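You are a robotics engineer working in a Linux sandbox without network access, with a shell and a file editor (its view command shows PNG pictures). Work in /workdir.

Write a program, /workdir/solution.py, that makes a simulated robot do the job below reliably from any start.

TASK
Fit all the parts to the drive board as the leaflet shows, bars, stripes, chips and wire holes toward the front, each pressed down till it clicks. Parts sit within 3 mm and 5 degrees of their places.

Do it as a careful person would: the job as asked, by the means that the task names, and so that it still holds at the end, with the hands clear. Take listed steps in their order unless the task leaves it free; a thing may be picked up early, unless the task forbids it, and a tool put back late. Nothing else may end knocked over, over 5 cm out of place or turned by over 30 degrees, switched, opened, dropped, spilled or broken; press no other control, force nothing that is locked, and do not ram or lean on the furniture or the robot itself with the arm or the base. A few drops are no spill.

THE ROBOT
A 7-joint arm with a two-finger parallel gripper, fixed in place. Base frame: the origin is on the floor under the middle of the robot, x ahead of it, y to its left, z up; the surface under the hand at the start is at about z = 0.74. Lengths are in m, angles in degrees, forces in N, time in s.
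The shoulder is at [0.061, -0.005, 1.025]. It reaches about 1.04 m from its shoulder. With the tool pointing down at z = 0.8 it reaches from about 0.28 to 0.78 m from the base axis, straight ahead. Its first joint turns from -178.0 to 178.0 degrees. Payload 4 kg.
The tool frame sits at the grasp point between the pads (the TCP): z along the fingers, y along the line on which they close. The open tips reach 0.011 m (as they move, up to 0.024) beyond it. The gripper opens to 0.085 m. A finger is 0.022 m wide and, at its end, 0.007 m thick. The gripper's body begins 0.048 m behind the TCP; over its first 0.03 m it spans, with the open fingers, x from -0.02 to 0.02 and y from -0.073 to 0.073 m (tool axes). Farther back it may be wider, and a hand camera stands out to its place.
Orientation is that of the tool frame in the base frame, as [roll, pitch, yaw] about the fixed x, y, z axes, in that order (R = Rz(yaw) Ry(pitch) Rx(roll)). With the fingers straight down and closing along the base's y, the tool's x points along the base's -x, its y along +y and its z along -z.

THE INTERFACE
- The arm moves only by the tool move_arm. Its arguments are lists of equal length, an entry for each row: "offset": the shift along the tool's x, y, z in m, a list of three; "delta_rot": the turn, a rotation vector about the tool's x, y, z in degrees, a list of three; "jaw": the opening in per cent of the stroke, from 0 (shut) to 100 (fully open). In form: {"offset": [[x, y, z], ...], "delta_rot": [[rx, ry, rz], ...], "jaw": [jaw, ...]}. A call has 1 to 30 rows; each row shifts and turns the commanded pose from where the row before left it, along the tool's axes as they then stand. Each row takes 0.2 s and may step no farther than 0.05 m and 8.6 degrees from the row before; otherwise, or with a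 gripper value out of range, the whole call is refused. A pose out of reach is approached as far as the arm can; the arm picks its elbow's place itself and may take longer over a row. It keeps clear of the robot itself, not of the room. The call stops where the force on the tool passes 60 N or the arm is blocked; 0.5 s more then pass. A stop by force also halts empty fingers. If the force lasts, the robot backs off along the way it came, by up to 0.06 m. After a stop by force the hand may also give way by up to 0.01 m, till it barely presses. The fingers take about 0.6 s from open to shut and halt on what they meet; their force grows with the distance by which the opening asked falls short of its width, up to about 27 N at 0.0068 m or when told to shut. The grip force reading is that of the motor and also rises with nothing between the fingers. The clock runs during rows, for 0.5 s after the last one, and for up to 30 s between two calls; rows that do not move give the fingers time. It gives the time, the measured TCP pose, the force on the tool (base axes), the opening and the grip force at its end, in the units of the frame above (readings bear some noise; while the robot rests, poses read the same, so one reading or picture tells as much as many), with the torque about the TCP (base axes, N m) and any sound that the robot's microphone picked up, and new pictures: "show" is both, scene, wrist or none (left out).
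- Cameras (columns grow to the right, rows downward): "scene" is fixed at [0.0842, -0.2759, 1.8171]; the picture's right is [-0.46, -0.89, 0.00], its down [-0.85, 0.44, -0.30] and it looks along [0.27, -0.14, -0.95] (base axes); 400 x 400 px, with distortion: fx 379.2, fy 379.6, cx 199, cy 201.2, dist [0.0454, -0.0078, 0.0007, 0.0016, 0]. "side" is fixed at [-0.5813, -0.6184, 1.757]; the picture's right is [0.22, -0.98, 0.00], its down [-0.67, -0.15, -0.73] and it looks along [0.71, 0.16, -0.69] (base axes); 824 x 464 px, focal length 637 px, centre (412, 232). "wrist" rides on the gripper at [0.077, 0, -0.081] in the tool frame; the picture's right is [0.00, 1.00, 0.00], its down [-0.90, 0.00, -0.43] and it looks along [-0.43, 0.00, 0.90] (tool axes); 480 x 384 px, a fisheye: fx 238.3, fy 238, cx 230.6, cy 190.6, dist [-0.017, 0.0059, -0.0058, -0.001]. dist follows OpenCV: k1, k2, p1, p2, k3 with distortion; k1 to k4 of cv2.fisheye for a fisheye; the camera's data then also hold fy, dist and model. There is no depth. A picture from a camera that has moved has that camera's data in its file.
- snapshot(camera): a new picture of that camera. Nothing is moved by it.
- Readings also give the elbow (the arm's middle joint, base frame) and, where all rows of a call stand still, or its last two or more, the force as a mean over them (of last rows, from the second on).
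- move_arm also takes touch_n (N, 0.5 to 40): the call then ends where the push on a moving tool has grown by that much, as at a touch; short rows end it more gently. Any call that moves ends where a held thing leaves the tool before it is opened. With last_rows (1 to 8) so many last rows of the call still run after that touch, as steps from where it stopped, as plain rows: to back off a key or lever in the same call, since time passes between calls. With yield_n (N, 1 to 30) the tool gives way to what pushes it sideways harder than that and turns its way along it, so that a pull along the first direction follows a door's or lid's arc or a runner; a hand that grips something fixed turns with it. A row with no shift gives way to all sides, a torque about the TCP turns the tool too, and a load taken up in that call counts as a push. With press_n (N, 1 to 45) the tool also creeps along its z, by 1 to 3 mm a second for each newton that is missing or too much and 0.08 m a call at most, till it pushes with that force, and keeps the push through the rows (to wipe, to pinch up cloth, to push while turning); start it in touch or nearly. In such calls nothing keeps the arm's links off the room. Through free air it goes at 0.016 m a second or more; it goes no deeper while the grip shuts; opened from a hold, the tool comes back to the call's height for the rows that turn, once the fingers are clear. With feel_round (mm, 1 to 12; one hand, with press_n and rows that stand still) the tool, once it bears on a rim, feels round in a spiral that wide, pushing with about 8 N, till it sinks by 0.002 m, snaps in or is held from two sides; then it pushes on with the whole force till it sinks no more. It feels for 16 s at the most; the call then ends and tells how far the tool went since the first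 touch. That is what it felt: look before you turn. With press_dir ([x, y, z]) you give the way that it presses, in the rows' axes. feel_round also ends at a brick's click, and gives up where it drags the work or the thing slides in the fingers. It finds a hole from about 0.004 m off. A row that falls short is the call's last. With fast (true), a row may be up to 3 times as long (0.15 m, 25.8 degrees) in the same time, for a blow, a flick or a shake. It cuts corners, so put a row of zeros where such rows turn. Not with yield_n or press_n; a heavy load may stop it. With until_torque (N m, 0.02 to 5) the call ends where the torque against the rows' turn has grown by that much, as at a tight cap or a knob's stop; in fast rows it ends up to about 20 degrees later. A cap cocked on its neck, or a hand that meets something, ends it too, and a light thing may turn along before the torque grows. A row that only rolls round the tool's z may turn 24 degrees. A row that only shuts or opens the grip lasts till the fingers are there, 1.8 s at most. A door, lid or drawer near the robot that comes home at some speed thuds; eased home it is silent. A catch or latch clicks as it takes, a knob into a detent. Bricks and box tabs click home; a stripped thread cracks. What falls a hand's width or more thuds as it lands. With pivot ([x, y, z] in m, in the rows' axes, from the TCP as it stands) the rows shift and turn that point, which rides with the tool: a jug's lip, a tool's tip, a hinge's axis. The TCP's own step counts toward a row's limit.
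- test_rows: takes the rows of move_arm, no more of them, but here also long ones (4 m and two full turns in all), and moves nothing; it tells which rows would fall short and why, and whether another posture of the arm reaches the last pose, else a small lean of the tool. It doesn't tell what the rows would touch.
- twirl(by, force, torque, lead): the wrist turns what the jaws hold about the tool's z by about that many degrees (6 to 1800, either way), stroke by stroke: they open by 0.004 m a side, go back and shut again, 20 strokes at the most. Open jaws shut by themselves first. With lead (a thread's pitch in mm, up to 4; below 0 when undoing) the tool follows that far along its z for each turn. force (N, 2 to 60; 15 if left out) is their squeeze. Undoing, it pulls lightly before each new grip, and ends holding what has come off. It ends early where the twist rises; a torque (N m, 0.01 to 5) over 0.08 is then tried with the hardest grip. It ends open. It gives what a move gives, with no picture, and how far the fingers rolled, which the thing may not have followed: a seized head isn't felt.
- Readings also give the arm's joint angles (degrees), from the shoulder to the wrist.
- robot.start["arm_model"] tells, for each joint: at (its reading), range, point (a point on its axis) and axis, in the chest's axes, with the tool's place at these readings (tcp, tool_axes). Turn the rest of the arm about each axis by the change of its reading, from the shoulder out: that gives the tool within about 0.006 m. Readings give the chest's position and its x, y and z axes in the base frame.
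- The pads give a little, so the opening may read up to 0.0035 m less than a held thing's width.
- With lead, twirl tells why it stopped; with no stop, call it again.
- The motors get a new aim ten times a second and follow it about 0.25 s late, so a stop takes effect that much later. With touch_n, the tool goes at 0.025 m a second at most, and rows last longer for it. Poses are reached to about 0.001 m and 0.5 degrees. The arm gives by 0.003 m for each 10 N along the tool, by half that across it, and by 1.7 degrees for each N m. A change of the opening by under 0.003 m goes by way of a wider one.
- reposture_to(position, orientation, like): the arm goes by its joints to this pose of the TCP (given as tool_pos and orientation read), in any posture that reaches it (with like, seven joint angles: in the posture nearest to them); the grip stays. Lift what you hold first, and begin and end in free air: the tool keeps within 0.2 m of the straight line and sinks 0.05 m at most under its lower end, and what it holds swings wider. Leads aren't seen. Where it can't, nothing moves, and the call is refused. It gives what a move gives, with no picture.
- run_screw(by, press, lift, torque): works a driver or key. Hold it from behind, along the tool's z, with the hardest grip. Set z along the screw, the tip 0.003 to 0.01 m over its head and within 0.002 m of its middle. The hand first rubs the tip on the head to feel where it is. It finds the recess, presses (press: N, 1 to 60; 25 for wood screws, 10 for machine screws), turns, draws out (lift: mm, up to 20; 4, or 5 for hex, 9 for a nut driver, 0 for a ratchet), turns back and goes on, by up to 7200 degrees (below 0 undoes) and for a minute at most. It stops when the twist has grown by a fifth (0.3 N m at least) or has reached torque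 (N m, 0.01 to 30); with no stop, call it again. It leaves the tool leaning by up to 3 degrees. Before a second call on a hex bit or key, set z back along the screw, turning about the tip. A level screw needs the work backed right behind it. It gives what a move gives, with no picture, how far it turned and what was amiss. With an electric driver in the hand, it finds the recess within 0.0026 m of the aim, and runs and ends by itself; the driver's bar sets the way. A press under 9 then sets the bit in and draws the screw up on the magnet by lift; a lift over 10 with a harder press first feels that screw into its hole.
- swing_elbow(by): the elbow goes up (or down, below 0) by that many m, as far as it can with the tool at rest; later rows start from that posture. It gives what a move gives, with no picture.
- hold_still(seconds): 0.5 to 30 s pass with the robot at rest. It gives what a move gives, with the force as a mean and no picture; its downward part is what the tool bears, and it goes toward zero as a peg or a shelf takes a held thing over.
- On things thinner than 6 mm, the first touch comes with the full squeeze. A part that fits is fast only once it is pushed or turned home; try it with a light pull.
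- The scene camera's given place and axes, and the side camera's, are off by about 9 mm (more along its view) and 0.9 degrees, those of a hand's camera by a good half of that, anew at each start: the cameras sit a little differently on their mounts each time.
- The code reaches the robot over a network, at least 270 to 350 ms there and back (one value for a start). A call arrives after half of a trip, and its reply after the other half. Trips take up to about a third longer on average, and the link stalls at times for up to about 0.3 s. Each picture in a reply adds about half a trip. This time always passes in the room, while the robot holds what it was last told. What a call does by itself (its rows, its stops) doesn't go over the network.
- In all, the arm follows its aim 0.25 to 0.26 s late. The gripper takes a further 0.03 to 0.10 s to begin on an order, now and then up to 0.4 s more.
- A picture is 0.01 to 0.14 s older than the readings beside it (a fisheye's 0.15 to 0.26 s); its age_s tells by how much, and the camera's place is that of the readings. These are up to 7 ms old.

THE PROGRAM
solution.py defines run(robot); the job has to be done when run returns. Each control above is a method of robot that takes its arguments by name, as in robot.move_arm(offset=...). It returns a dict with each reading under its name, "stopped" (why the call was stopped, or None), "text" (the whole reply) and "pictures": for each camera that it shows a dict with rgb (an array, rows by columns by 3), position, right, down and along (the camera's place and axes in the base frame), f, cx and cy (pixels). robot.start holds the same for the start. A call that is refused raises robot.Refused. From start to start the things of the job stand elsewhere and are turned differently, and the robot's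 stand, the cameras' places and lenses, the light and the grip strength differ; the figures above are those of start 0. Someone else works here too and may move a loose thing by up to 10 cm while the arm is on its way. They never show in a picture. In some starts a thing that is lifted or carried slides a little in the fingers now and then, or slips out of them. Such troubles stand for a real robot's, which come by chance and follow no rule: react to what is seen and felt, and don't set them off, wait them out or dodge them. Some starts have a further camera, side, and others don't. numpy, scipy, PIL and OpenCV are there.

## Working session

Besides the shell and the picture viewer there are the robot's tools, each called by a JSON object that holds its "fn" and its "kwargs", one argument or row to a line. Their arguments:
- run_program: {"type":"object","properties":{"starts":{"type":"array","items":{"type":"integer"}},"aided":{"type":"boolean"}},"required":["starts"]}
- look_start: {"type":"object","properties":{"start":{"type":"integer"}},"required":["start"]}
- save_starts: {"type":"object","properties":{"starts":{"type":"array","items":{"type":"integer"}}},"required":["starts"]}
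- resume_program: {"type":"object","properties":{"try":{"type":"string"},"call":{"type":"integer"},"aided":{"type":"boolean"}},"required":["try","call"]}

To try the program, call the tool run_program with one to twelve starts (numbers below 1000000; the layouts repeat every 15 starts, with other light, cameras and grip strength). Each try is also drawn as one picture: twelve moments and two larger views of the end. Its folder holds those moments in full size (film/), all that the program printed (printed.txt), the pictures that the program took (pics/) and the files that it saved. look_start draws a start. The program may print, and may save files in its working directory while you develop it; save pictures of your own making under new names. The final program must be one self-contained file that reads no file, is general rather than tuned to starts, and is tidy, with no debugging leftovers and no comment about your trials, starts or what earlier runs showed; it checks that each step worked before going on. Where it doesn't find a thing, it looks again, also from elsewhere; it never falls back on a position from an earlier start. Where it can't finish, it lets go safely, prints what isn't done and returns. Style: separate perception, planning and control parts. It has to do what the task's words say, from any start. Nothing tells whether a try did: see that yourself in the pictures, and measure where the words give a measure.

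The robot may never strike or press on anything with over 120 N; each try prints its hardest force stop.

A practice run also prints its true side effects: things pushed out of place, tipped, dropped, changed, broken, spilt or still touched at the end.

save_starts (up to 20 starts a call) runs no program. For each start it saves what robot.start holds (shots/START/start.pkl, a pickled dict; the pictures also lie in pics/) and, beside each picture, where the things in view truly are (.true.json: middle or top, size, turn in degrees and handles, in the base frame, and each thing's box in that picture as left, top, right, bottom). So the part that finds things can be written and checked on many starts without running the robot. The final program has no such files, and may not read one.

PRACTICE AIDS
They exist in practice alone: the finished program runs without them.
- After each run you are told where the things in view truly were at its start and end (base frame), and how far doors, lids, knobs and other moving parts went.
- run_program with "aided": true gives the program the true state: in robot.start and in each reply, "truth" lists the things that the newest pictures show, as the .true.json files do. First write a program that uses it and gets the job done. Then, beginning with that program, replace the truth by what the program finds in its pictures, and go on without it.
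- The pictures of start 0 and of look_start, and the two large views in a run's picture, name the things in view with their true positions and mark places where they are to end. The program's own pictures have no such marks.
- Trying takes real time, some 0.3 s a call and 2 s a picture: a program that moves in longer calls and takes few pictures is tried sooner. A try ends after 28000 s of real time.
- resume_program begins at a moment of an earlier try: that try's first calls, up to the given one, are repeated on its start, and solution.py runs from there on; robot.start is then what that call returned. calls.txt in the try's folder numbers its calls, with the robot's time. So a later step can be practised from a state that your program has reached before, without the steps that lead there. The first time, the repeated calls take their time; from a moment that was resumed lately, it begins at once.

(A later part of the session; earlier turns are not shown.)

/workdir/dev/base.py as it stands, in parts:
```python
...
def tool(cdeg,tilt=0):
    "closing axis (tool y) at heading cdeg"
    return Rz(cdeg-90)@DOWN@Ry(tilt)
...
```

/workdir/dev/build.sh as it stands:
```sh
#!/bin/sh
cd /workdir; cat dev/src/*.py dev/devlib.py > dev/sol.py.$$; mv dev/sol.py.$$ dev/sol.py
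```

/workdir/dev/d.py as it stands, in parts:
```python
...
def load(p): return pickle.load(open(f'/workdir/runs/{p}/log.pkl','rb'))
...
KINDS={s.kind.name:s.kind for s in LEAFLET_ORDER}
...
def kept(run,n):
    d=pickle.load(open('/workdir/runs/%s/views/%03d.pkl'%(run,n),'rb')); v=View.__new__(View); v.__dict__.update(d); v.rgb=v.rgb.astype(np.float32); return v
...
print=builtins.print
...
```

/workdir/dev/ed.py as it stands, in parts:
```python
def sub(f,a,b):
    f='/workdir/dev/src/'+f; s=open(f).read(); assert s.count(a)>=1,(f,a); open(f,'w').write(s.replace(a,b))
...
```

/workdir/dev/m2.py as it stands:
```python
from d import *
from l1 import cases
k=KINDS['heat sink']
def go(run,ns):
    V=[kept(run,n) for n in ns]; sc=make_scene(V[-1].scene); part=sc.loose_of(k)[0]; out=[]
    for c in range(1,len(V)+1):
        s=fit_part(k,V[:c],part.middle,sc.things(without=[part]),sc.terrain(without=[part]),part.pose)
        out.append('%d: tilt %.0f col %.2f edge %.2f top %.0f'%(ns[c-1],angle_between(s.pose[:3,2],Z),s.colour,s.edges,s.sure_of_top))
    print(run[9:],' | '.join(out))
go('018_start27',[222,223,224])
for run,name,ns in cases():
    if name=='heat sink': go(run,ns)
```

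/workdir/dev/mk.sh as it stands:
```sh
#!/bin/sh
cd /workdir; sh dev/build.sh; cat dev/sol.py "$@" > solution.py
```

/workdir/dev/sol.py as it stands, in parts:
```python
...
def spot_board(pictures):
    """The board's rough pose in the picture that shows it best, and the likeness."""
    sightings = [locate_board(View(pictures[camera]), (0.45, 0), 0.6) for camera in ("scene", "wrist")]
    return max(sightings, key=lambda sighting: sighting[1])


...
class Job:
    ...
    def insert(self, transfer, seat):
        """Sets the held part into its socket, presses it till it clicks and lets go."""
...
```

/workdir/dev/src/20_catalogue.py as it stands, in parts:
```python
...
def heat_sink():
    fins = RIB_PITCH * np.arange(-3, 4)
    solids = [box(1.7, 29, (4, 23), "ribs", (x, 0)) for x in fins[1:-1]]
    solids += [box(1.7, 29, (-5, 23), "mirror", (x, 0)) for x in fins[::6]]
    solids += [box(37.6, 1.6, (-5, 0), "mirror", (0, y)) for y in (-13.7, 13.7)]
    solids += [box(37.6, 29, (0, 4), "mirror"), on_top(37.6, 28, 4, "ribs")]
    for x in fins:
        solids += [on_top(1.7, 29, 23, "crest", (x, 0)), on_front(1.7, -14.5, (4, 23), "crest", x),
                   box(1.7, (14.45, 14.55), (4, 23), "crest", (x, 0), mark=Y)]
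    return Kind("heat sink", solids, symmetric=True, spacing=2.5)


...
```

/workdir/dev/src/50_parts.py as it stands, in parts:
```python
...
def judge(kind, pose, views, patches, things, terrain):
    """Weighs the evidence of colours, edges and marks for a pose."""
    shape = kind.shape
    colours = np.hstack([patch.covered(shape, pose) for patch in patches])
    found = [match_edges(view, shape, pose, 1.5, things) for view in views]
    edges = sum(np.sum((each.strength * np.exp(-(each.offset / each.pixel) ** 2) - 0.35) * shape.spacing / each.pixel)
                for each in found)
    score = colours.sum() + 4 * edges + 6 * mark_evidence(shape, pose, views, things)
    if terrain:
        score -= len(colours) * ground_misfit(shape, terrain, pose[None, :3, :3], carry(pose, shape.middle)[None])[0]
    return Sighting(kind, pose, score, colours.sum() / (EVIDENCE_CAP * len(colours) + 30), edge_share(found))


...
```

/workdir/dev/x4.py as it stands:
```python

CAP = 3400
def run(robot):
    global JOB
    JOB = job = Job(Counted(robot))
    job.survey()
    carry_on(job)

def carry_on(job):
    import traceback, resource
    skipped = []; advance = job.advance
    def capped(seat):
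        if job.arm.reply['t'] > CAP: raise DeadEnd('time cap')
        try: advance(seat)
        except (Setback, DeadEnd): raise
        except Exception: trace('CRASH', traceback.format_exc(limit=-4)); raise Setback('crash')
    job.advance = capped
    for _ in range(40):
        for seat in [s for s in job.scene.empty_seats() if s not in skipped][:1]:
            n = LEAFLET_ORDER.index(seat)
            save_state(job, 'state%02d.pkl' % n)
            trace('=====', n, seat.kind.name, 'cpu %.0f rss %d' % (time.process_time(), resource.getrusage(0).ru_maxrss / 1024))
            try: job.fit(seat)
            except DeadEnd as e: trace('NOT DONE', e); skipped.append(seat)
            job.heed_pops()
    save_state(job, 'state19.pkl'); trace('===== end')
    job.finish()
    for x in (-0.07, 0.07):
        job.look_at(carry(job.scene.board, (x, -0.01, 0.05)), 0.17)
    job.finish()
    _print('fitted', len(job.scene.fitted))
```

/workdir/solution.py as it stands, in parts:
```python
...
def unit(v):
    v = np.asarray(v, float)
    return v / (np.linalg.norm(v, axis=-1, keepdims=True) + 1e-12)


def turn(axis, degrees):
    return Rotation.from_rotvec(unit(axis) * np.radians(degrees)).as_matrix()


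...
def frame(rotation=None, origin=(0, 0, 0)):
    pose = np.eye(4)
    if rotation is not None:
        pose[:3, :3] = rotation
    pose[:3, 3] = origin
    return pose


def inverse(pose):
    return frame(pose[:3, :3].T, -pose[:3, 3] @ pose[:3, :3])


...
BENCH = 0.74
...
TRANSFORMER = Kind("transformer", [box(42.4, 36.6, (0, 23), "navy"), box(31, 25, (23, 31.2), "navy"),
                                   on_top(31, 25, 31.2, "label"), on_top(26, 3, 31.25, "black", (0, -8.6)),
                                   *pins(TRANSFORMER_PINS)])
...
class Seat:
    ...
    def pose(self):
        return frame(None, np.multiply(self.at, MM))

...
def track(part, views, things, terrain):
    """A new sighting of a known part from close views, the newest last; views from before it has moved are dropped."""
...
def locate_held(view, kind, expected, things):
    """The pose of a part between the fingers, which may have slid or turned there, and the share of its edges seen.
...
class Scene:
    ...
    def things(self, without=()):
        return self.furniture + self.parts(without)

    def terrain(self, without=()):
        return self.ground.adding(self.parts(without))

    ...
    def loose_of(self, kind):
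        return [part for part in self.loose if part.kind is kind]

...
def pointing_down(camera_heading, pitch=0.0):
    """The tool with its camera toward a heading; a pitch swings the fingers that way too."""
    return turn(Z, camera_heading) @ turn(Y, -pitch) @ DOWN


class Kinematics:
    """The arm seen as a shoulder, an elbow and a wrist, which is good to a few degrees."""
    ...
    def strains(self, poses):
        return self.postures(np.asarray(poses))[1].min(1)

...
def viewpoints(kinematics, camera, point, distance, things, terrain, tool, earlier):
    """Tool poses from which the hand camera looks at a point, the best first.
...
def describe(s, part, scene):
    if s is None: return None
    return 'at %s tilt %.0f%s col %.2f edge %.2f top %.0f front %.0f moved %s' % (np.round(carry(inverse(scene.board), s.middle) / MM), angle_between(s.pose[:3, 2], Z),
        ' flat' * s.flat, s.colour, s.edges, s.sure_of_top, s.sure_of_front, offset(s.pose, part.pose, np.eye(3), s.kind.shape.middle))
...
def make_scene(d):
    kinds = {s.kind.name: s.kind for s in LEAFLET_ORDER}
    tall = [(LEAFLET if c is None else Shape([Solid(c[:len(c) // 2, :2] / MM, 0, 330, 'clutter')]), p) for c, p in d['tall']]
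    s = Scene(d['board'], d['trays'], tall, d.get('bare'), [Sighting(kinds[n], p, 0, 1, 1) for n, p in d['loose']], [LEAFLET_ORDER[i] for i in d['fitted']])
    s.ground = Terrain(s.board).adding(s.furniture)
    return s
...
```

View /workdir/v/a.png

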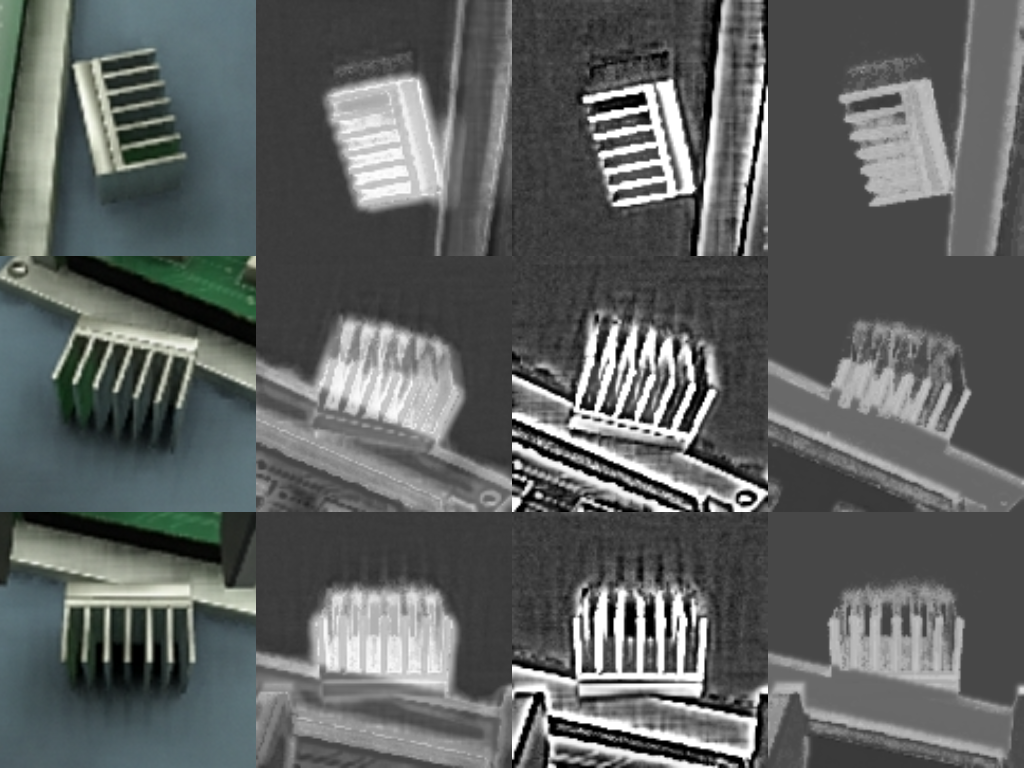

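```bash
cd /workdir && python3 - <<'EOF'
import sys; sys.path.insert(0,'dev')
from ed import *
sub('50_parts.py','colours.sum() + 4 * edges + 6','colours.sum() + (16 if kind.ribbed else 4) * edges + 6')
sub('20_catalogue.py','symmetric=True, spacing=2.5)','symmetric=True, spacing=2.5, lead=3000)')
EOF
cd dev; OMP_NUM_THREADS=1 python3 m2.py 2>&1 | tail -50 | cut -c1-250; cat t7.py t10.py
```

```text
27 222: tilt 0 col 0.98 edge 0.68 top 3149 | 223: tilt 1 col 0.91 edge 0.64 top 1038 | 224: tilt 90 col 0.86 edge 0.66 top 30
16 168: tilt 0 col 1.17 edge 0.74 top 12255 | 169: tilt 0 col 1.12 edge 0.73 top 24883 | 170: tilt 0 col 1.19 edge 0.76 top 36263
17 133: tilt 90 col 1.16 edge 0.54 top 3592 | 134: tilt 90 col 0.93 edge 0.53 top 2774 | 135: tilt 90 col 0.82 edge 0.54 top 11168 | 136: tilt 90 col 0.79 edge 0.54 top 12416 | 137: tilt 90 col 0.79 edge 0.55 top 15427 | 138: tilt 90 col 0.84 edge 0.
19 125: tilt 13 col 0.84 edge 0.69 top 11267 | 126: tilt 14 col 0.87 edge 0.69 top 19980 | 127: tilt 14 col 0.89 edge 0.72 top 27708
20 145: tilt 0 col 1.05 edge 0.78 top 9460 | 146: tilt 0 col 0.98 edge 0.80 top 17749 | 147: tilt 0 col 1.01 edge 0.79 top 27881
21 155: tilt 11 col 0.52 edge 0.81 top 16964 | 156: tilt 11 col 0.45 edge 0.70 top 26137 | 157: tilt 12 col 0.48 edge 0.75 top 35173
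22 139: tilt 0 col 1.10 edge 0.85 top 12022 | 140: tilt 0 col 1.00 edge 0.80 top 21578 | 141: tilt 0 col 1.02 edge 0.64 top 29350
25 181: tilt 0 col 1.21 edge 0.78 top 13253 | 182: tilt 0 col 0.98 edge 0.78 top 25437 | 183: tilt 0 col 0.98 edge 0.75 top 37305
27 228: tilt 90 col 1.19 edge 0.57 top 1134 | 229: tilt 90 col 0.90 edge 0.64 top 6496 | 230: tilt 90 col 0.98 edge 0.64 top 8042
29 138: tilt 0 col 1.05 edge 0.73 top 15254 | 139: tilt 0 col 0.91 edge 0.70 top 23606 | 140: tilt 0 col 1.01 edge 0.73 top 34197
from d import *
from multiprocessing import Pool
def one(i):
  t0=time.time(); B,V=survey(i)
  for v in V: balance(v,B,[(BOARD,B)])
  Tr=locate_trays(V,B); things=[(BOARD,B),*[(TRAYS[k],Tr[k]) for k in Tr],*locate_tall_things(V,B)]
  for v in V: balance(v,B,things)
  T=Terrain(B).adding(things); S=find_parts([s.kind for s in LEAFLET_ORDER],V,things,T); msg=[]
  for kind,t in tr(i):
    c=[s for s in S if s.kind is kind]
    if not c: msg.append('MISS '+kind.name); continue
    s=min(c,key=lambda s:errs(kind,s.pose,t)[0]); e=errs(kind,s.pose,t); tilt=t.get('tilt',0)
    if e[0]>3.2 or abs(e[1])>5 or (tilt<30 and abs(e[2])>5): msg.append('%s t%d (%.0f %.0f %.0f) top %.0f fr %.0f'%(kind.name,tilt,*e,s.sure_of_top,s.sure_of_front))
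  print(i,len(S),len(things),'%.0fs'%(time.time()-t0),'; '.join(msg),flush=True)
  return [(s.kind.name,s.pose,s.colour,s.edges,s.sure_of_top,s.sure_of_front) for s in S],[(sh.solids[0].corners,p) for sh,p in things[4:]]
if __name__=='__main__':
  R=Pool(2).map(one,range(15),1); pickle.dump(R,open('../v/found.pkl','wb'))
from d import *
import collections
for f in sys.argv[1:]:
  R=pickle.load(open('../v/%s.pkl'%f,'rb')); print(f)
  cols=collections.defaultdict(list)
  for i in range(15):
    S=[Sighting(KINDS[x[0]],x[1],0,x[2],x[3],False,x[4],x[5]) for x in R[i][0]]; msg=[]
    for s in S: cols[s.kind.name].append((s.colour,s.edges))
    want=collections.Counter(s.kind.name for s in LEAFLET_ORDER)-collections.Counter(s.kind.name for s in S)
    for kind,t in tr(i):
        c=[s for s in S if s.kind is kind]
        if not c: continue
        s=min(c,key=lambda s:errs(kind,s.pose,t)[0]); e=errs(kind,s.pose,t); tilt=t.get('tilt',0)
        if e[0]>3.2 or abs(e[1])>5 or (tilt<30 and abs(e[2])>5): msg.append('%s t%d (%.0f %.0f %.0f)'%(kind.name,tilt,*e))
    print(i,list(want),'; '.join(msg))
  for k,x in cols.items(): x=np.array(x); print('%-16s col min %.2f med %.2f  edge min %.2f med %.2f'%(k,x[:,0].min(),np.median(x[:,0]),x[:,1].min(),np.median(x[:,1])))
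```

```bash
cd /workdir && sed -i 's/spacing=2.5, lead=3000/spacing=2.5, lead=6000/' dev/src/20_catalogue.py && cp v/found.pkl v/found_old.pkl && cd dev && OMP_NUM_THREADS=1 timeout 570 python3 t7.py 2>&1 | tail -20 | cut -c1-260
```

```text
1 19 7 61s film capacitor t90 (7 0 0) top 9 fr inf
0 19 7 67s 
3 19 6 57s 
2 19 6 64s relay t0 (2 13 3) top 1428 fr 616
4 19 6 61s 
5 19 7 68s 
6 19 6 64s 
7 19 6 59s 
8 19 7 51s 
9 19 6 60s 
10 19 7 65s 
11 19 7 62s 
12 19 5 59s 
13 19 6 63s 
14 19 6 62s 
```

```bash
cd /workdir/dev && cat > m4.py <<'EOF'
from d import *
run='018_start16'
v=kept(run,150); sc=make_scene(v.scene); k=KINDS['purple card']; part=sc.loose_of(k)[0]
kin=Kinematics(pickle.load(open('/workdir/shots/16/start.pkl','rb'))); cam=inverse(v.tool)@v.pose
part.sure_of_front=100; print(part.telling_side*True, part.telling_side*False)
for side in ((0,0,0),part.telling_side,-part.telling_side):
    P=viewpoints(kin,cam,part.middle,0.14,sc.things(without=[part]),sc.terrain(),v.tool,[v],side)
    print([ (unit((p@cam)[:3,3]-part.middle)@part.pose[:3,:3]).round(1) for p in P[:3]])
V=[kept(run,n) for n in (152,153,154)]
for c in (1,2,3):
    s=track(part,V[:c],sc.things(without=[part]),sc.terrain(without=[part])); print(describe(s,part,sc), s.certain)
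v=kept(run,204); t=time.process_time(); print(locate_held(v,TRANSFORMER,v.tool@v.scene['load'][1],make_scene(v.scene).things())[1],time.process_time()-t)
print(spot_board(pickle.load(open('/workdir/shots/115/start.pkl','rb'))['pictures']))
print(kin.strains([frame(pointing_down(b), turn(Z, b) @ (0.45, 0, BENCH + 0.33)) for b in (-70,35,-80,50,-20)]))
EOF
OMP_NUM_THREADS=1 python3 m4.py 2>&1 | tail -30 | cut -c1-200; cd ..; sh dev/mk.sh dev/x4.py; python3 -c "import ast;ast.parse(open('solution.py').read())"
```

```text
Traceback (most recent call last):
  File "/workdir/dev/m4.py", line 3, in <module>
    v=kept(run,150); sc=make_scene(v.scene); k=KINDS['purple card']; part=sc.loose_of(k)[0]
                                                                          ~~~~~~~~~~~~~~^^^
IndexError: list index out of range
```

```bash
cd /workdir/dev && sed -i 's/v=kept(run,150)/v=kept(run,152)/' m4.py && OMP_NUM_THREADS=1 python3 m4.py 2>&1 | tail -30 | cut -c1-200
```

```text
[ 0.701 -0.713  0.004] [ 0. -0.  0.]
[array([-0.8,  0.3,  0.5]), array([ 0.1, -0.3,  0.9]), array([-0.6, -0.1,  0.8])]
[array([-0.4, -0.6,  0.7]), array([-0.1, -0.5,  0.8]), array([ 0.1, -0.3,  0.9])]
[array([-0.8,  0.4,  0.4]), array([-0.8,  0.3,  0.5]), array([-0.3,  0.7,  0.7])]
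at [-290.   16.   35.] tilt 0 flat col 0.52 edge 0.75 top 7300 front 977 moved [ 1.374  0.846 -3.605][ -26.889  -27.14  -175.438] True
at [-290.   15.   35.] tilt 0 flat col 0.55 edge 0.65 top 13581 front 1235 moved [ 1.357  1.085 -3.457][ -26.852  -27.148 -175.344] True
at [-290.   15.   35.] tilt 0 flat col 0.53 edge 0.67 top 15477 front 1303 moved [ 1.335  1.119 -3.417][ -26.836  -27.152 -175.306] True
held 0.78 [ 0.148 -0.754  0.41 ][ 0.012 -0.733 -0.05 ]
0.7780622435724124 0.5062528550000001
(array([[-0.707,  0.707,  0.   ,  0.46 ],
       [-0.707, -0.707,  0.   , -0.403],
       [ 0.   ,  0.   ,  1.   ,  0.74 ],
       [ 0.   ,  0.   ,  0.   ,  1.   ]]), 0.7220894694328308)
[0.014 0.013 0.016 0.013 0.012]
```

```bash
cd /workdir; sh dev/mk.sh dev/x4.py; cp -r dev/src /tmp/src_roundB
du -sh runs; df -h /workdir | tail -1
```

```text
3.9G	runs
/dev/vda        252G  5.7G   76G   7% /
```

{"fn": "run_program", "kwargs": {
  "starts": [30,33,38,39,41,43,102,115,31,36]
}}

```text
start 30: the program ran to its end; ended at 1838 s after 1009 calls; force stops 0; side effects: none; picture: runs/022_start30/film.png
truly, at the start (base frame, m): film capacitor middle [0.183, -0.572, 0.766], turned -72.0 degrees; film capacitor middle [0.365, -0.319, 0.747], turned -63.0 degrees; red fuse middle [0.03, -0.562, 0.744], turned -8.0 degrees; blue fuse middle [0.465, -0.193, 0.744], turned 56.0 degrees; orange fuse middle [0.285, -0.762, 0.744], turned 136.0 degrees; three-way connector middle [0.372, -0.748, 0.752], turned -157.0 degrees; two-way connector middle [0.077, -0.417, 0.752], turned -108.0 degrees; four-way connector middle [0.351, -0.381, 0.76], turned -135.0 degrees; cube relay middle [0.713, -0.093, 0.756], turned 113.0 degrees; cube relay middle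 [0.268, -0.54, 0.751], turned -34.0 degrees; cube relay middle [0.786, -0.26, 0.756], turned 73.0 degrees; red card middle [0.284, -0.623, 0.774], turned -135.0 degrees; purple card middle [0.639, -0.243, 0.774], turned -135.0 degrees; ring inductor middle [0.321, -0.373, 0.759], turned 50.0 degrees; power module middle [0.718, -0.159, 0.753], turned -44.0 degrees; round capacitor middle [0.552, -0.104, 0.764], turned 15.0 degrees
truly, at the end (base frame, m): film capacitor middle [0.411, -0.449, 0.784], turned -135.0 degrees; film capacitor middle [0.379, -0.481, 0.783], turned 45.0 degrees; red fuse middle [0.372, -0.412, 0.784], turned -135.0 degrees; blue fuse middle [0.342, -0.441, 0.784], turned 45.0 degrees; orange fuse middle [0.312, -0.471, 0.784], turned 45.0 degrees; three-way connector middle [0.462, -0.321, 0.78], turned -136.0 degrees; two-way connector middle [0.436, -0.348, 0.78], turned -135.0 degrees; four-way connector middle [0.406, -0.378, 0.78], turned -135.0 degrees; cube relay middle [0.496, -0.358, 0.783], turned -135.0 degrees; cube relay middle [0.44, -0.414, 0.783], turned -135.0 degrees; cube relay middle [0.468, -0.386, 0.783], turned -135.0 degrees; red card middle [0.355, -0.522, 0.791], turned -135.0 degrees; purple card middle [0.333, -0.5, 0.791], turned -135.0 degrees; ring inductor middle [0.491, -0.443, 0.786], turned -135.0 degrees; power module middle [0.39, -0.548, 0.78], turned -135.0 degrees; round capacitor middle [0.456, -0.477, 0.791], turned -135.0 degrees
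fitted 19

start 33: the program ran to its end; ended at 2172 s after 1157 calls; force stops 0; side effects: none; picture: runs/022_start33/film.png
truly, at the start (base frame, m): film capacitor middle [0.415, -0.255, 0.747], turned 34.0 degrees; film capacitor middle [0.588, -0.107, 0.747], turned -125.0 degrees; red fuse middle [0.153, -0.513, 0.744], turned 61.0 degrees; blue fuse middle [0.564, -0.003, 0.744], turned -170.0 degrees; orange fuse middle [0.425, -0.495, 0.744], turned -156.0 degrees; three-way connector middle [0.266, -0.697, 0.752], turned 40.0 degrees; two-way connector middle [0.363, -0.282, 0.752], turned -106.0 degrees; four-way connector middle [0.863, -0.303, 0.752], turned 171.0 degrees; cube relay middle [0.51, -0.183, 0.756], turned 36.0 degrees; cube relay middle [0.221, -0.429, 0.756], turned 23.0 degrees; cube relay middle [0.869, -0.087, 0.756], turned 147.0 degrees; red card middle [0.394, -0.542, 0.774], turned -138.0 degrees; purple card middle [0.75, -0.146, 0.774], turned -138.0 degrees; ring inductor middle [0.783, 0.003, 0.759], turned 82.0 degrees; power module middle [0.792, -0.192, 0.763], turned -138.0 degrees; round capacitor middle [0.667, -0.212, 0.764], turned -61.0 degrees
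truly, at the end (base frame, m): film capacitor middle [0.485, -0.375, 0.783], turned -135.0 degrees; film capacitor middle [0.517, -0.343, 0.783], turned 45.0 degrees; red fuse middle [0.478, -0.306, 0.784], turned -135.0 degrees; blue fuse middle [0.448, -0.335, 0.784], turned -135.0 degrees; orange fuse middle [0.419, -0.365, 0.784], turned -135.0 degrees; three-way connector middle [0.568, -0.215, 0.78], turned -134.0 degrees; two-way connector middle [0.541, -0.242, 0.78], turned -135.0 degrees; four-way connector middle [0.512, -0.271, 0.781], turned -135.0 degrees; cube relay middle [0.546, -0.308, 0.783], turned -135.0 degrees; cube relay middle [0.602, -0.252, 0.783], turned -135.0 degrees; cube relay middle [0.574, -0.28, 0.783], turned -135.0 degrees; red card middle [0.461, -0.416, 0.791], turned -135.0 degrees; purple card middle [0.439, -0.394, 0.791], turned -135.0 degrees; ring inductor middle [0.597, -0.337, 0.787], turned 45.0 degrees; power module middle [0.496, -0.442, 0.78], turned -135.0 degrees; round capacitor middle [0.562, -0.371, 0.791], turned -135.0 degrees
fitted 19

start 38: the program ran to its end; ended at 1834 s after 955 calls; force stops 0; side effects: none; picture: runs/022_start38/film.png
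truly, at the start (base frame, m): film capacitor middle [0.107, -0.659, 0.747], turned -70.0 degrees; film capacitor middle [0.75, -0.296, 0.747], turned -134.0 degrees; red fuse middle [0.266, -0.349, 0.744], turned -40.0 degrees; blue fuse middle [0.915, -0.245, 0.744], turned 170.0 degrees; orange fuse middle [0.419, -0.637, 0.744], turned -19.0 degrees; three-way connector middle [0.102, -0.431, 0.752], turned 97.0 degrees; two-way connector middle [0.55, -0.518, 0.752], turned -145.0 degrees; four-way connector middle [0.609, -0.458, 0.752], turned 114.0 degrees; cube relay middle [0.568, -0.132, 0.756], turned -116.0 degrees; cube relay middle [0.09, -0.607, 0.756], turned -17.0 degrees; cube relay middle [0.394, -0.268, 0.756], turned 93.0 degrees; red card middle [0.313, -0.555, 0.774], turned -134.0 degrees; purple card middle [0.674, -0.207, 0.774], turned -135.0 degrees; ring inductor middle [0.622, -0.036, 0.759], turned -133.0 degrees; power module middle [0.687, -0.064, 0.753], turned 29.0 degrees; round capacitor middle [0.496, -0.17, 0.764], turned 108.0 degrees
truly, at the end (base frame, m): film capacitor middle [0.446, -0.414, 0.784], turned 45.0 degrees; film capacitor middle [0.414, -0.446, 0.783], turned 45.0 degrees; red fuse middle [0.407, -0.376, 0.784], turned -135.0 degrees; blue fuse middle [0.377, -0.406, 0.784], turned -135.0 degrees; orange fuse middle [0.348, -0.435, 0.784], turned 45.0 degrees; three-way connector middle [0.498, -0.286, 0.78], turned -135.0 degrees; two-way connector middle [0.471, -0.312, 0.78], turned -135.0 degrees; four-way connector middle [0.441, -0.342, 0.78], turned -135.0 degrees; cube relay middle [0.503, -0.351, 0.783], turned -135.0 degrees; cube relay middle [0.532, -0.323, 0.783], turned -135.0 degrees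; cube relay middle [0.475, -0.379, 0.783], turned -135.0 degrees; red card middle [0.39, -0.486, 0.791], turned -135.0 degrees; purple card middle [0.369, -0.465, 0.791], turned -135.0 degrees; ring inductor middle [0.526, -0.407, 0.786], turned 45.0 degrees; power module middle [0.425, -0.513, 0.78], turned -135.0 degrees; round capacitor middle [0.491, -0.442, 0.791], turned -135.0 degrees
fitted 19

start 39: the program ran to its end; ended at 2015 s after 1095 calls; force stops 0; side effects: none; picture: runs/022_start39/film.png
truly, at the start (base frame, m): film capacitor middle [0.466, -0.089, 0.747], turned 37.0 degrees; film capacitor middle [0.475, 0.386, 0.747], turned 10.0 degrees; red fuse middle [0.436, -0.327, 0.744], turned 108.0 degrees; blue fuse middle [0.751, 0.329, 0.744], turned 145.0 degrees; orange fuse middle [0.605, -0.396, 0.744], turned 64.0 degrees; three-way connector middle [0.514, -0.014, 0.76], turned -4.0 degrees; two-way connector middle [0.497, -0.097, 0.749], turned 16.0 degrees; four-way connector middle [0.476, 0.305, 0.752], turned -78.0 degrees; cube relay middle [0.698, 0.477, 0.756], turned 83.0 degrees; cube relay middle [0.614, -0.145, 0.751], turned -173.0 degrees; cube relay middle [0.47, 0.184, 0.756], turned 169.0 degrees; red card middle [0.648, -0.19, 0.774], turned -89.0 degrees; purple card middle [0.623, 0.33, 0.774], turned -90.0 degrees; ring inductor middle [0.53, 0.226, 0.759], turned -25.0 degrees; power module middle [0.771, 0.392, 0.753], turned 63.0 degrees; round capacitor middle [0.59, 0.215, 0.758], turned -28.0 degrees
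truly, at the end (base frame, m): film capacitor middle [0.608, -0.022, 0.783], turned -90.0 degrees; film capacitor middle [0.608, 0.022, 0.783], turned 90.0 degrees; red fuse middle [0.554, 0.022, 0.784], turned -90.0 degrees; blue fuse middle [0.554, -0.02, 0.784], turned -90.0 degrees; orange fuse middle [0.554, -0.062, 0.784], turned -90.0 degrees; three-way connector middle [0.554, 0.15, 0.78], turned -90.0 degrees; two-way connector middle [0.554, 0.112, 0.78], turned -91.0 degrees; four-way connector middle [0.554, 0.07, 0.78], turned -90.0 degrees; cube relay middle [0.604, 0.108, 0.783], turned -90.0 degrees; cube relay middle [0.604, 0.068, 0.783], turned -90.0 degrees; cube relay middle [0.604, 0.148, 0.783], turned -90.0 degrees; red card middle [0.62, -0.068, 0.791], turned -90.0 degrees; purple card middle [0.589, -0.068, 0.791], turned -90.0 degrees; ring inductor middle [0.66, 0.084, 0.786], turned -90.0 degrees; power module middle [0.663, -0.062, 0.78], turned -90.0 degrees; round capacitor middle [0.66, 0.035, 0.791], turned -89.0 degrees
fitted 19

start 41: the program ran to its end; ended at 2129 s after 1135 calls; force stops 0; side effects: none; picture: runs/022_start41/film.png
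truly, at the start (base frame, m): film capacitor middle [0.143, -0.722, 0.747], turned -142.0 degrees; film capacitor middle [0.808, -0.277, 0.747], turned 94.0 degrees; red fuse middle [0.284, -0.534, 0.749], turned 48.0 degrees; blue fuse middle [0.753, -0.195, 0.744], turned 148.0 degrees; orange fuse middle [0.379, -0.616, 0.752], turned -155.0 degrees; three-way connector middle [0.423, -0.79, 0.752], turned 25.0 degrees; two-way connector middle [0.042, -0.58, 0.752], turned 54.0 degrees; four-way connector middle [0.378, -0.319, 0.752], turned -129.0 degrees; cube relay middle [0.709, -0.121, 0.756], turned -27.0 degrees; cube relay middle [0.342, -0.727, 0.756], turned -23.0 degrees; cube relay middle [0.311, -0.328, 0.756], turned -49.0 degrees; red card middle [0.283, -0.623, 0.774], turned -135.0 degrees; purple card middle [0.653, -0.251, 0.774], turned -133.0 degrees; ring inductor middle [0.527, -0.507, 0.759], turned 132.0 degrees; power module middle [0.609, -0.091, 0.753], turned -128.0 degrees; round capacitor middle [0.466, -0.214, 0.764], turned 152.0 degrees
truly, at the end (base frame, m): film capacitor middle [0.379, -0.481, 0.783], turned 45.0 degrees; film capacitor middle [0.411, -0.449, 0.784], turned 45.0 degrees; red fuse middle [0.372, -0.412, 0.784], turned 45.0 degrees; blue fuse middle [0.342, -0.441, 0.784], turned 45.0 degrees; orange fuse middle [0.313, -0.471, 0.784], turned 45.0 degrees; three-way connector middle [0.462, -0.321, 0.78], turned -135.0 degrees; two-way connector middle [0.436, -0.348, 0.78], turned -135.0 degrees; four-way connector middle [0.406, -0.378, 0.78], turned -135.0 degrees; cube relay middle [0.496, -0.358, 0.783], turned -135.0 degrees; cube relay middle [0.44, -0.414, 0.783], turned -135.0 degrees; cube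 relay middle [0.468, -0.386, 0.783], turned -135.0 degrees; red card middle [0.355, -0.522, 0.791], turned -135.0 degrees; purple card middle [0.333, -0.5, 0.791], turned -136.0 degrees; ring inductor middle [0.491, -0.443, 0.786], turned 45.0 degrees; power module middle [0.39, -0.548, 0.78], turned -135.0 degrees; round capacitor middle [0.425, -0.508, 0.791], turned -136.0 degrees
fitted 19

start 43: the program ran to its end; ended at 1815 s after 990 calls; force stops 0; side effects: none; picture: runs/022_start43/film.png
truly, at the start (base frame, m): film capacitor middle [0.448, -0.275, 0.747], turned 24.0 degrees; film capacitor middle [0.441, 0.29, 0.747], turned -12.0 degrees; red fuse middle [0.396, -0.079, 0.744], turned -108.0 degrees; blue fuse middle [0.379, 0.135, 0.744], turned 60.0 degrees; orange fuse middle [0.379, -0.134, 0.744], turned 176.0 degrees; three-way connector middle [0.71, -0.276, 0.752], turned 90.0 degrees; two-way connector middle [0.339, -0.252, 0.752], turned 114.0 degrees; four-way connector middle [0.667, 0.045, 0.756], turned -4.0 degrees; cube relay middle [0.673, 0.342, 0.756], turned 51.0 degrees; cube relay middle [0.56, -0.24, 0.756], turned 146.0 degrees; cube relay middle [0.409, -0.021, 0.756], turned 28.0 degrees; red card middle [0.591, -0.29, 0.774], turned -90.0 degrees; purple card middle [0.573, 0.23, 0.774], turned -90.0 degrees; ring inductor middle [0.559, 0.121, 0.755], turned 37.0 degrees; power module middle [0.525, 0.341, 0.753], turned -42.0 degrees; round capacitor middle [0.726, 0.252, 0.752], turned 86.0 degrees
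truly, at the end (base frame, m): film capacitor middle [0.558, -0.122, 0.783], turned -90.0 degrees; film capacitor middle [0.558, -0.077, 0.783], turned 90.0 degrees; red fuse middle [0.504, -0.078, 0.784], turned -90.0 degrees; blue fuse middle [0.504, -0.12, 0.784], turned -90.0 degrees; orange fuse middle [0.504, -0.162, 0.784], turned -90.0 degrees; three-way connector middle [0.504, 0.05, 0.78], turned -90.0 degrees; two-way connector middle [0.504, 0.012, 0.78], turned -90.0 degrees; four-way connector middle [0.504, -0.03, 0.78], turned -91.0 degrees; cube relay middle [0.554, 0.048, 0.783], turned -90.0 degrees; cube relay middle [0.554, -0.032, 0.783], turned -90.0 degrees; cube relay middle [0.554, 0.008, 0.783], turned -90.0 degrees; red card middle [0.57, -0.168, 0.791], turned -90.0 degrees; purple card middle [0.539, -0.168, 0.791], turned -90.0 degrees; ring inductor middle [0.61, -0.016, 0.786], turned -90.0 degrees; power module middle [0.613, -0.162, 0.78], turned -90.0 degrees; round capacitor middle [0.61, -0.108, 0.791], turned -89.0 degrees
fitted 19

start 102: the program ran to its end; ended at 2139 s after 1128 calls; force stops 0; side effects: none; picture: runs/022_start102/film.png
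truly, at the start (base frame, m): film capacitor middle [0.54, -0.359, 0.747], turned -3.0 degrees; film capacitor middle [0.454, 0.498, 0.747], turned 72.0 degrees; red fuse middle [0.443, -0.051, 0.744], turned 90.0 degrees; blue fuse middle [0.379, 0.376, 0.744], turned 82.0 degrees; orange fuse middle [0.397, 0.055, 0.744], turned -63.0 degrees; three-way connector middle [0.683, -0.005, 0.747], turned -82.0 degrees; two-way connector middle [0.689, 0.054, 0.752], turned -131.0 degrees; four-way connector middle [0.385, 0.289, 0.752], turned 143.0 degrees; cube relay middle [0.505, 0.499, 0.756], turned 95.0 degrees; cube relay middle [0.657, -0.348, 0.751], turned 125.0 degrees; cube relay middle [0.582, 0.512, 0.756], turned -116.0 degrees; red card middle [0.605, -0.144, 0.774], turned -90.0 degrees; purple card middle [0.573, 0.38, 0.774], turned -90.0 degrees; ring inductor middle [0.406, 0.121, 0.759], turned 125.0 degrees; power module middle [0.558, 0.273, 0.753], turned 180.0 degrees; round capacitor middle [0.694, 0.516, 0.764], turned -22.0 degrees
truly, at the end (base frame, m): film capacitor middle [0.558, 0.028, 0.783], turned -90.0 degrees; film capacitor middle [0.558, 0.073, 0.783], turned -90.0 degrees; red fuse middle [0.504, 0.072, 0.784], turned -90.0 degrees; blue fuse middle [0.504, 0.03, 0.784], turned -90.0 degrees; orange fuse middle [0.504, -0.011, 0.784], turned -90.0 degrees; three-way connector middle [0.504, 0.201, 0.78], turned -91.0 degrees; two-way connector middle [0.504, 0.162, 0.78], turned -90.0 degrees; four-way connector middle [0.504, 0.12, 0.78], turned -90.0 degrees; cube relay middle [0.554, 0.198, 0.783], turned -90.0 degrees; cube relay middle [0.554, 0.118, 0.783], turned -90.0 degrees; cube relay middle [0.554, 0.158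, 0.783], turned -90.0 degrees; red card middle [0.57, -0.018, 0.791], turned -90.0 degrees; purple card middle [0.539, -0.018, 0.791], turned -90.0 degrees; ring inductor middle [0.61, 0.134, 0.786], turned 90.0 degrees; power module middle [0.613, -0.012, 0.78], turned -90.0 degrees; round capacitor middle [0.61, 0.042, 0.791], turned -90.0 degrees
fitted 19

start 115: the program ran to its end; ended at 1638 s after 845 calls; force stops 0; side effects: none; picture: runs/022_start115/film.png
truly, at the start (base frame, m): film capacitor middle [0.284, -0.423, 0.75], turned 45.0 degrees; film capacitor middle [0.652, -0.047, 0.747], turned 142.0 degrees; red fuse middle [0.372, -0.569, 0.744], turned 154.0 degrees; blue fuse middle [0.681, 0.025, 0.744], turned -35.0 degrees; orange fuse middle [0.26, -0.319, 0.744], turned 99.0 degrees; three-way connector middle [0.436, -0.61, 0.752], turned -106.0 degrees; two-way connector middle [0.205, -0.472, 0.752], turned 51.0 degrees; four-way connector middle [0.575, -0.099, 0.752], turned -99.0 degrees; cube relay middle [0.58, -0.438, 0.756], turned -157.0 degrees; cube relay middle [0.18, -0.691, 0.756], turned 120.0 degrees; cube relay middle [0.48, -0.158, 0.756], turned -32.0 degrees; red card middle [0.319, -0.588, 0.774], turned -135.0 degrees; purple card middle [0.654, -0.215, 0.774], turned -138.0 degrees; ring inductor middle [0.527, -0.236, 0.768], turned -129.0 degrees; power module middle [0.422, -0.251, 0.753], turned 45.0 degrees; round capacitor middle [0.809, -0.18, 0.764], turned -34.0 degrees
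truly, at the end (base frame, m): film capacitor middle [0.446, -0.414, 0.784], turned 45.0 degrees; film capacitor middle [0.414, -0.445, 0.783], turned 45.0 degrees; red fuse middle [0.407, -0.376, 0.784], turned -135.0 degrees; blue fuse middle [0.378, -0.406, 0.784], turned 45.0 degrees; orange fuse middle [0.348, -0.436, 0.784], turned 45.0 degrees; three-way connector middle [0.497, -0.286, 0.78], turned -135.0 degrees; two-way connector middle [0.471, -0.313, 0.78], turned -135.0 degrees; four-way connector middle [0.441, -0.342, 0.78], turned -135.0 degrees; cube relay middle [0.504, -0.351, 0.783], turned -135.0 degrees; cube relay middle [0.475, -0.379, 0.783], turned -135.0 degrees; cube relay middle [0.532, -0.323, 0.783], turned -135.0 degrees; red card middle [0.391, -0.486, 0.791], turned -135.0 degrees; purple card middle [0.368, -0.465, 0.791], turned -135.0 degrees; ring inductor middle [0.526, -0.407, 0.786], turned 45.0 degrees; power module middle [0.425, -0.513, 0.78], turned -135.0 degrees; round capacitor middle [0.491, -0.442, 0.791], turned -135.0 degrees
fitted 19

start 31: the program ran to its end; ended at 1652 s after 885 calls; force stops 0; side effects: none; picture: runs/022_start31/film.png
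truly, at the start (base frame, m): film capacitor middle [0.181, -0.505, 0.747], turned -85.0 degrees; film capacitor middle [0.486, -0.162, 0.747], turned -25.0 degrees; red fuse middle [0.354, -0.237, 0.744], turned 164.0 degrees; blue fuse middle [0.633, 0.021, 0.744], turned 97.0 degrees; orange fuse middle [0.222, -0.406, 0.744], turned 19.0 degrees; three-way connector middle [0.288, -0.262, 0.752], turned -136.0 degrees; two-way connector middle [0.379, -0.753, 0.752], turned 162.0 degrees; four-way connector middle [0.604, -0.289, 0.756], turned 56.0 degrees; cube relay middle [0.563, -0.253, 0.756], turned 8.0 degrees; cube relay middle [0.542, -0.481, 0.756], turned 53.0 degrees; cube relay middle [0.648, -0.369, 0.756], turned -179.0 degrees; red card middle [0.316, -0.599, 0.774], turned -134.0 degrees; purple card middle [0.674, -0.207, 0.774], turned -135.0 degrees; ring inductor middle [0.85, -0.218, 0.759], turned -45.0 degrees; power module middle [0.471, -0.199, 0.753], turned 138.0 degrees; round capacitor middle [0.724, -0.317, 0.764], turned 122.0 degrees
truly, at the end (base frame, m): film capacitor middle [0.446, -0.414, 0.783], turned 45.0 degrees; film capacitor middle [0.414, -0.445, 0.783], turned 45.0 degrees; red fuse middle [0.407, -0.376, 0.784], turned -135.0 degrees; blue fuse middle [0.378, -0.406, 0.784], turned -135.0 degrees; orange fuse middle [0.348, -0.436, 0.784], turned 45.0 degrees; three-way connector middle [0.498, -0.286, 0.78], turned -134.0 degrees; two-way connector middle [0.471, -0.313, 0.78], turned -134.0 degrees; four-way connector middle [0.442, -0.342, 0.78], turned -135.0 degrees; cube relay middle [0.475, -0.379, 0.783], turned -135.0 degrees; cube relay middle [0.532, -0.323, 0.783], turned -135.0 degrees;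 cube relay middle [0.503, -0.351, 0.783], turned -135.0 degrees; red card middle [0.39, -0.486, 0.791], turned -135.0 degrees; purple card middle [0.368, -0.465, 0.791], turned -135.0 degrees; ring inductor middle [0.526, -0.407, 0.786], turned 45.0 degrees; power module middle [0.425, -0.513, 0.78], turned -135.0 degrees; round capacitor middle [0.461, -0.472, 0.791], turned -134.0 degrees
fitted 19

start 36: the program ran to its end; ended at 1932 s after 1019 calls; force stops 0; side effects: none; picture: runs/022_start36/film.png
truly, at the start (base frame, m): film capacitor middle [0.42, -0.495, 0.756], turned 107.0 degrees; film capacitor middle [0.683, 0.006, 0.747], turned 99.0 degrees; red fuse middle [0.435, -0.75, 0.744], turned -171.0 degrees; blue fuse middle [0.926, -0.264, 0.744], turned 121.0 degrees; orange fuse middle [0.466, -0.253, 0.751], turned 146.0 degrees; three-way connector middle [0.229, -0.385, 0.752], turned 1.0 degrees; two-way connector middle [0.394, -0.45, 0.752], turned 45.0 degrees; four-way connector middle [0.42, -0.237, 0.752], turned -163.0 degrees; cube relay middle [0.545, -0.11, 0.756], turned -44.0 degrees; cube relay middle [0.399, -0.69, 0.756], turned -145.0 degrees; cube relay middle [0.643, -0.036, 0.756], turned 158.0 degrees; red card middle [0.379, -0.526, 0.774], turned -135.0 degrees; purple card middle [0.739, -0.128, 0.774], turned -135.0 degrees; ring inductor middle [0.624, -0.444, 0.749], turned -88.0 degrees; power module middle [0.844, -0.051, 0.753], turned -4.0 degrees; round capacitor middle [0.723, -0.284, 0.764], turned -60.0 degrees
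truly, at the end (base frame, m): film capacitor middle [0.517, -0.343, 0.783], turned 45.0 degrees; film capacitor middle [0.485, -0.375, 0.783], turned 45.0 degrees; red fuse middle [0.478, -0.306, 0.784], turned -135.0 degrees; blue fuse middle [0.448, -0.335, 0.784], turned -135.0 degrees; orange fuse middle [0.419, -0.365, 0.784], turned -135.0 degrees; three-way connector middle [0.569, -0.215, 0.78], turned -135.0 degrees; two-way connector middle [0.542, -0.242, 0.78], turned -135.0 degrees; four-way connector middle [0.512, -0.271, 0.78], turned -135.0 degrees; cube relay middle [0.574, -0.28, 0.783], turned -135.0 degrees; cube relay middle [0.546, -0.308, 0.783], turned -135.0 degrees; cube relay middle [0.602, -0.252, 0.783], turned -135.0 degrees; red card middle [0.461, -0.416, 0.791], turned -135.0 degrees; purple card middle [0.439, -0.394, 0.791], turned -135.0 degrees; ring inductor middle [0.597, -0.337, 0.786], turned -135.0 degrees; power module middle [0.496, -0.442, 0.78], turned -135.0 degrees; round capacitor middle [0.532, -0.402, 0.791], turned -134.0 degrees
fitted 19
```

```bash
cd /workdir; for d in runs/022_*; do echo "== $d"; grep -E ">>|CRASH|NOT DONE|lost|popped|spot|no view" $d/trace.txt | cut -c1-150; done; cat dev/v3.py; ls runs/022_start30 runs/022_start30/film
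```

```text
== runs/022_start102
   0.0 c0 v-1 spot [558.3  89.2] -90.0 0.75
== runs/022_start115
   0.0 c0 v-1 spot [ 459.9 -403.4] -135.0 0.72
== runs/022_start30
   0.0 c0 v-1 spot [ 417.1 -419.5] -135.0 0.81
 236.4 c137 v22 >> Setback: the film capacitor was stuck.
 901.7 c499 v71 >> Setback: the fingers missed the 4-way connector.
1779.7 c975 v138 >> Setback: the transformer has not clicked.
== runs/022_start31
   0.0 c0 v-1 spot [ 438.9 -390.2] -135.5 0.75
== runs/022_start33
   0.0 c0 v-1 spot [ 522.6 -334.4] -134.5 0.84
 533.5 c292 v45 >> Setback: the fingers missed the orange fuse.
 652.5 c354 v54 >> Setback: the fingers missed the orange fuse.
1019.3 c548 v83 lost None [ 0.1 -0.5  0.8] 15.8
1041.9 c562 v86 >> Setback: the 4-way connector slipped out of the fingers.
1167.8 c628 v96 lost stopped in row 9: the held thing left the tool; the commanded pose is now the measured one [ 0.4 -0.2  0.8] 0.0
1187.2 c641 v99 >> Setback: the relay slipped out of the fingers.
== runs/022_start36
   0.0 c0 v-1 spot [ 533.3 -332.4] -135.5 0.75
 349.5 c185 v31 >> Setback: the film capacitor has slid too far in the fingers.
== runs/022_start38
   0.0 c0 v-1 spot [ 455.8 -394.7] -134.5 0.72
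== runs/022_start39
   0.0 c0 v-1 spot [589.   25.2] -90.0 0.77
 175.8 c90 v20 >> Setback: the film capacitor is not where it was.
 345.4 c189 v32 >> Setback: the arm finds no way to its goal.
 384.6 c212 v35 lost stopped in row 16: the held thing left the tool; the commanded pose is now the measured one [ 0.4 -0.1  0.8] 0.3
 404.8 c225 v38 >> Setback: the red fuse slipped out of the fingers.
 943.8 c523 v82 lost stopped in row 11: the held thing left the tool; the commanded pose is now the measured one [0.5 0.1 0.8] 0.3
 962.8 c536 v85 >> Setback: the 4-way connector slipped out of the fingers.
1207.7 c673 v108 >> Setback: the relay lies otherwise than it seemed.
1805.4 c993 v154 lost stopped in row 1: the held thing left the tool; the commanded pose is now the measured one [0.6 0.4 0.8] 0.0
1824.9 c1006 v157 >> Setback: the round capacitor slipped out of the fingers.
== runs/022_start41
   0.0 c0 v-1 spot [ 429.7 -432.5] -135.5 0.78
 492.7 c266 v41 lost stopped in row 14: the held thing left the tool; the commanded pose is now the measured one [ 0.1 -0.3  0.8] 0.0
 515.5 c280 v44 >> Setback: the red fuse slipped out of the fingers.
1968.5 c1043 v151 >> Setback: the round capacitor does not go into its socket.
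== runs/022_start43
   0.0 c0 v-1 spot [554.2 -62.4] -90.0 0.75
 160.8 c87 v16 >> Setback: the arm finds no way to its goal.
 191.8 c112 v18 >> Setback: the arm finds no way to its goal.
from d import *
# crops round a board point
run=sys.argv[1]; at=np.array(eval(sys.argv[2]))*MM; half=float(sys.argv[3])*MM; ns=eval(sys.argv[4]); size=int(sys.argv[5]) if len(sys.argv)>5 else 210
ims=[]
for n in ns:
    v=kept(run,n); ims.append(Virt(v,carry(v.scene['board'],at),half,size).text('v%d'%n).im)
mont(ims,1260//size,'/workdir/v/a.png'); print(len(ims))
runs/022_start30:
calls.txt
film
film.png
pics
printed.txt
replies.txt
solution.py
state00.pkl
state01.pkl
state02.pkl
state03.pkl
state04.pkl
state05.pkl
state06.pkl
state07.pkl
state08.pkl
state09.pkl
state10.pkl
state11.pkl
state12.pkl
state13.pkl
state14.pkl
state15.pkl
state16.pkl
state17.pkl
state18.pkl
state19.pkl
trace.txt
views

runs/022_start30/film:
00_0s.png
01_55s.png
02_86s.png
03_181s.png
04_285s.png
05_440s.png
06_614s.png
07_843s.png
08_1042s.png
09_1284s.png
10_1502s.png
11_1838s.png
```

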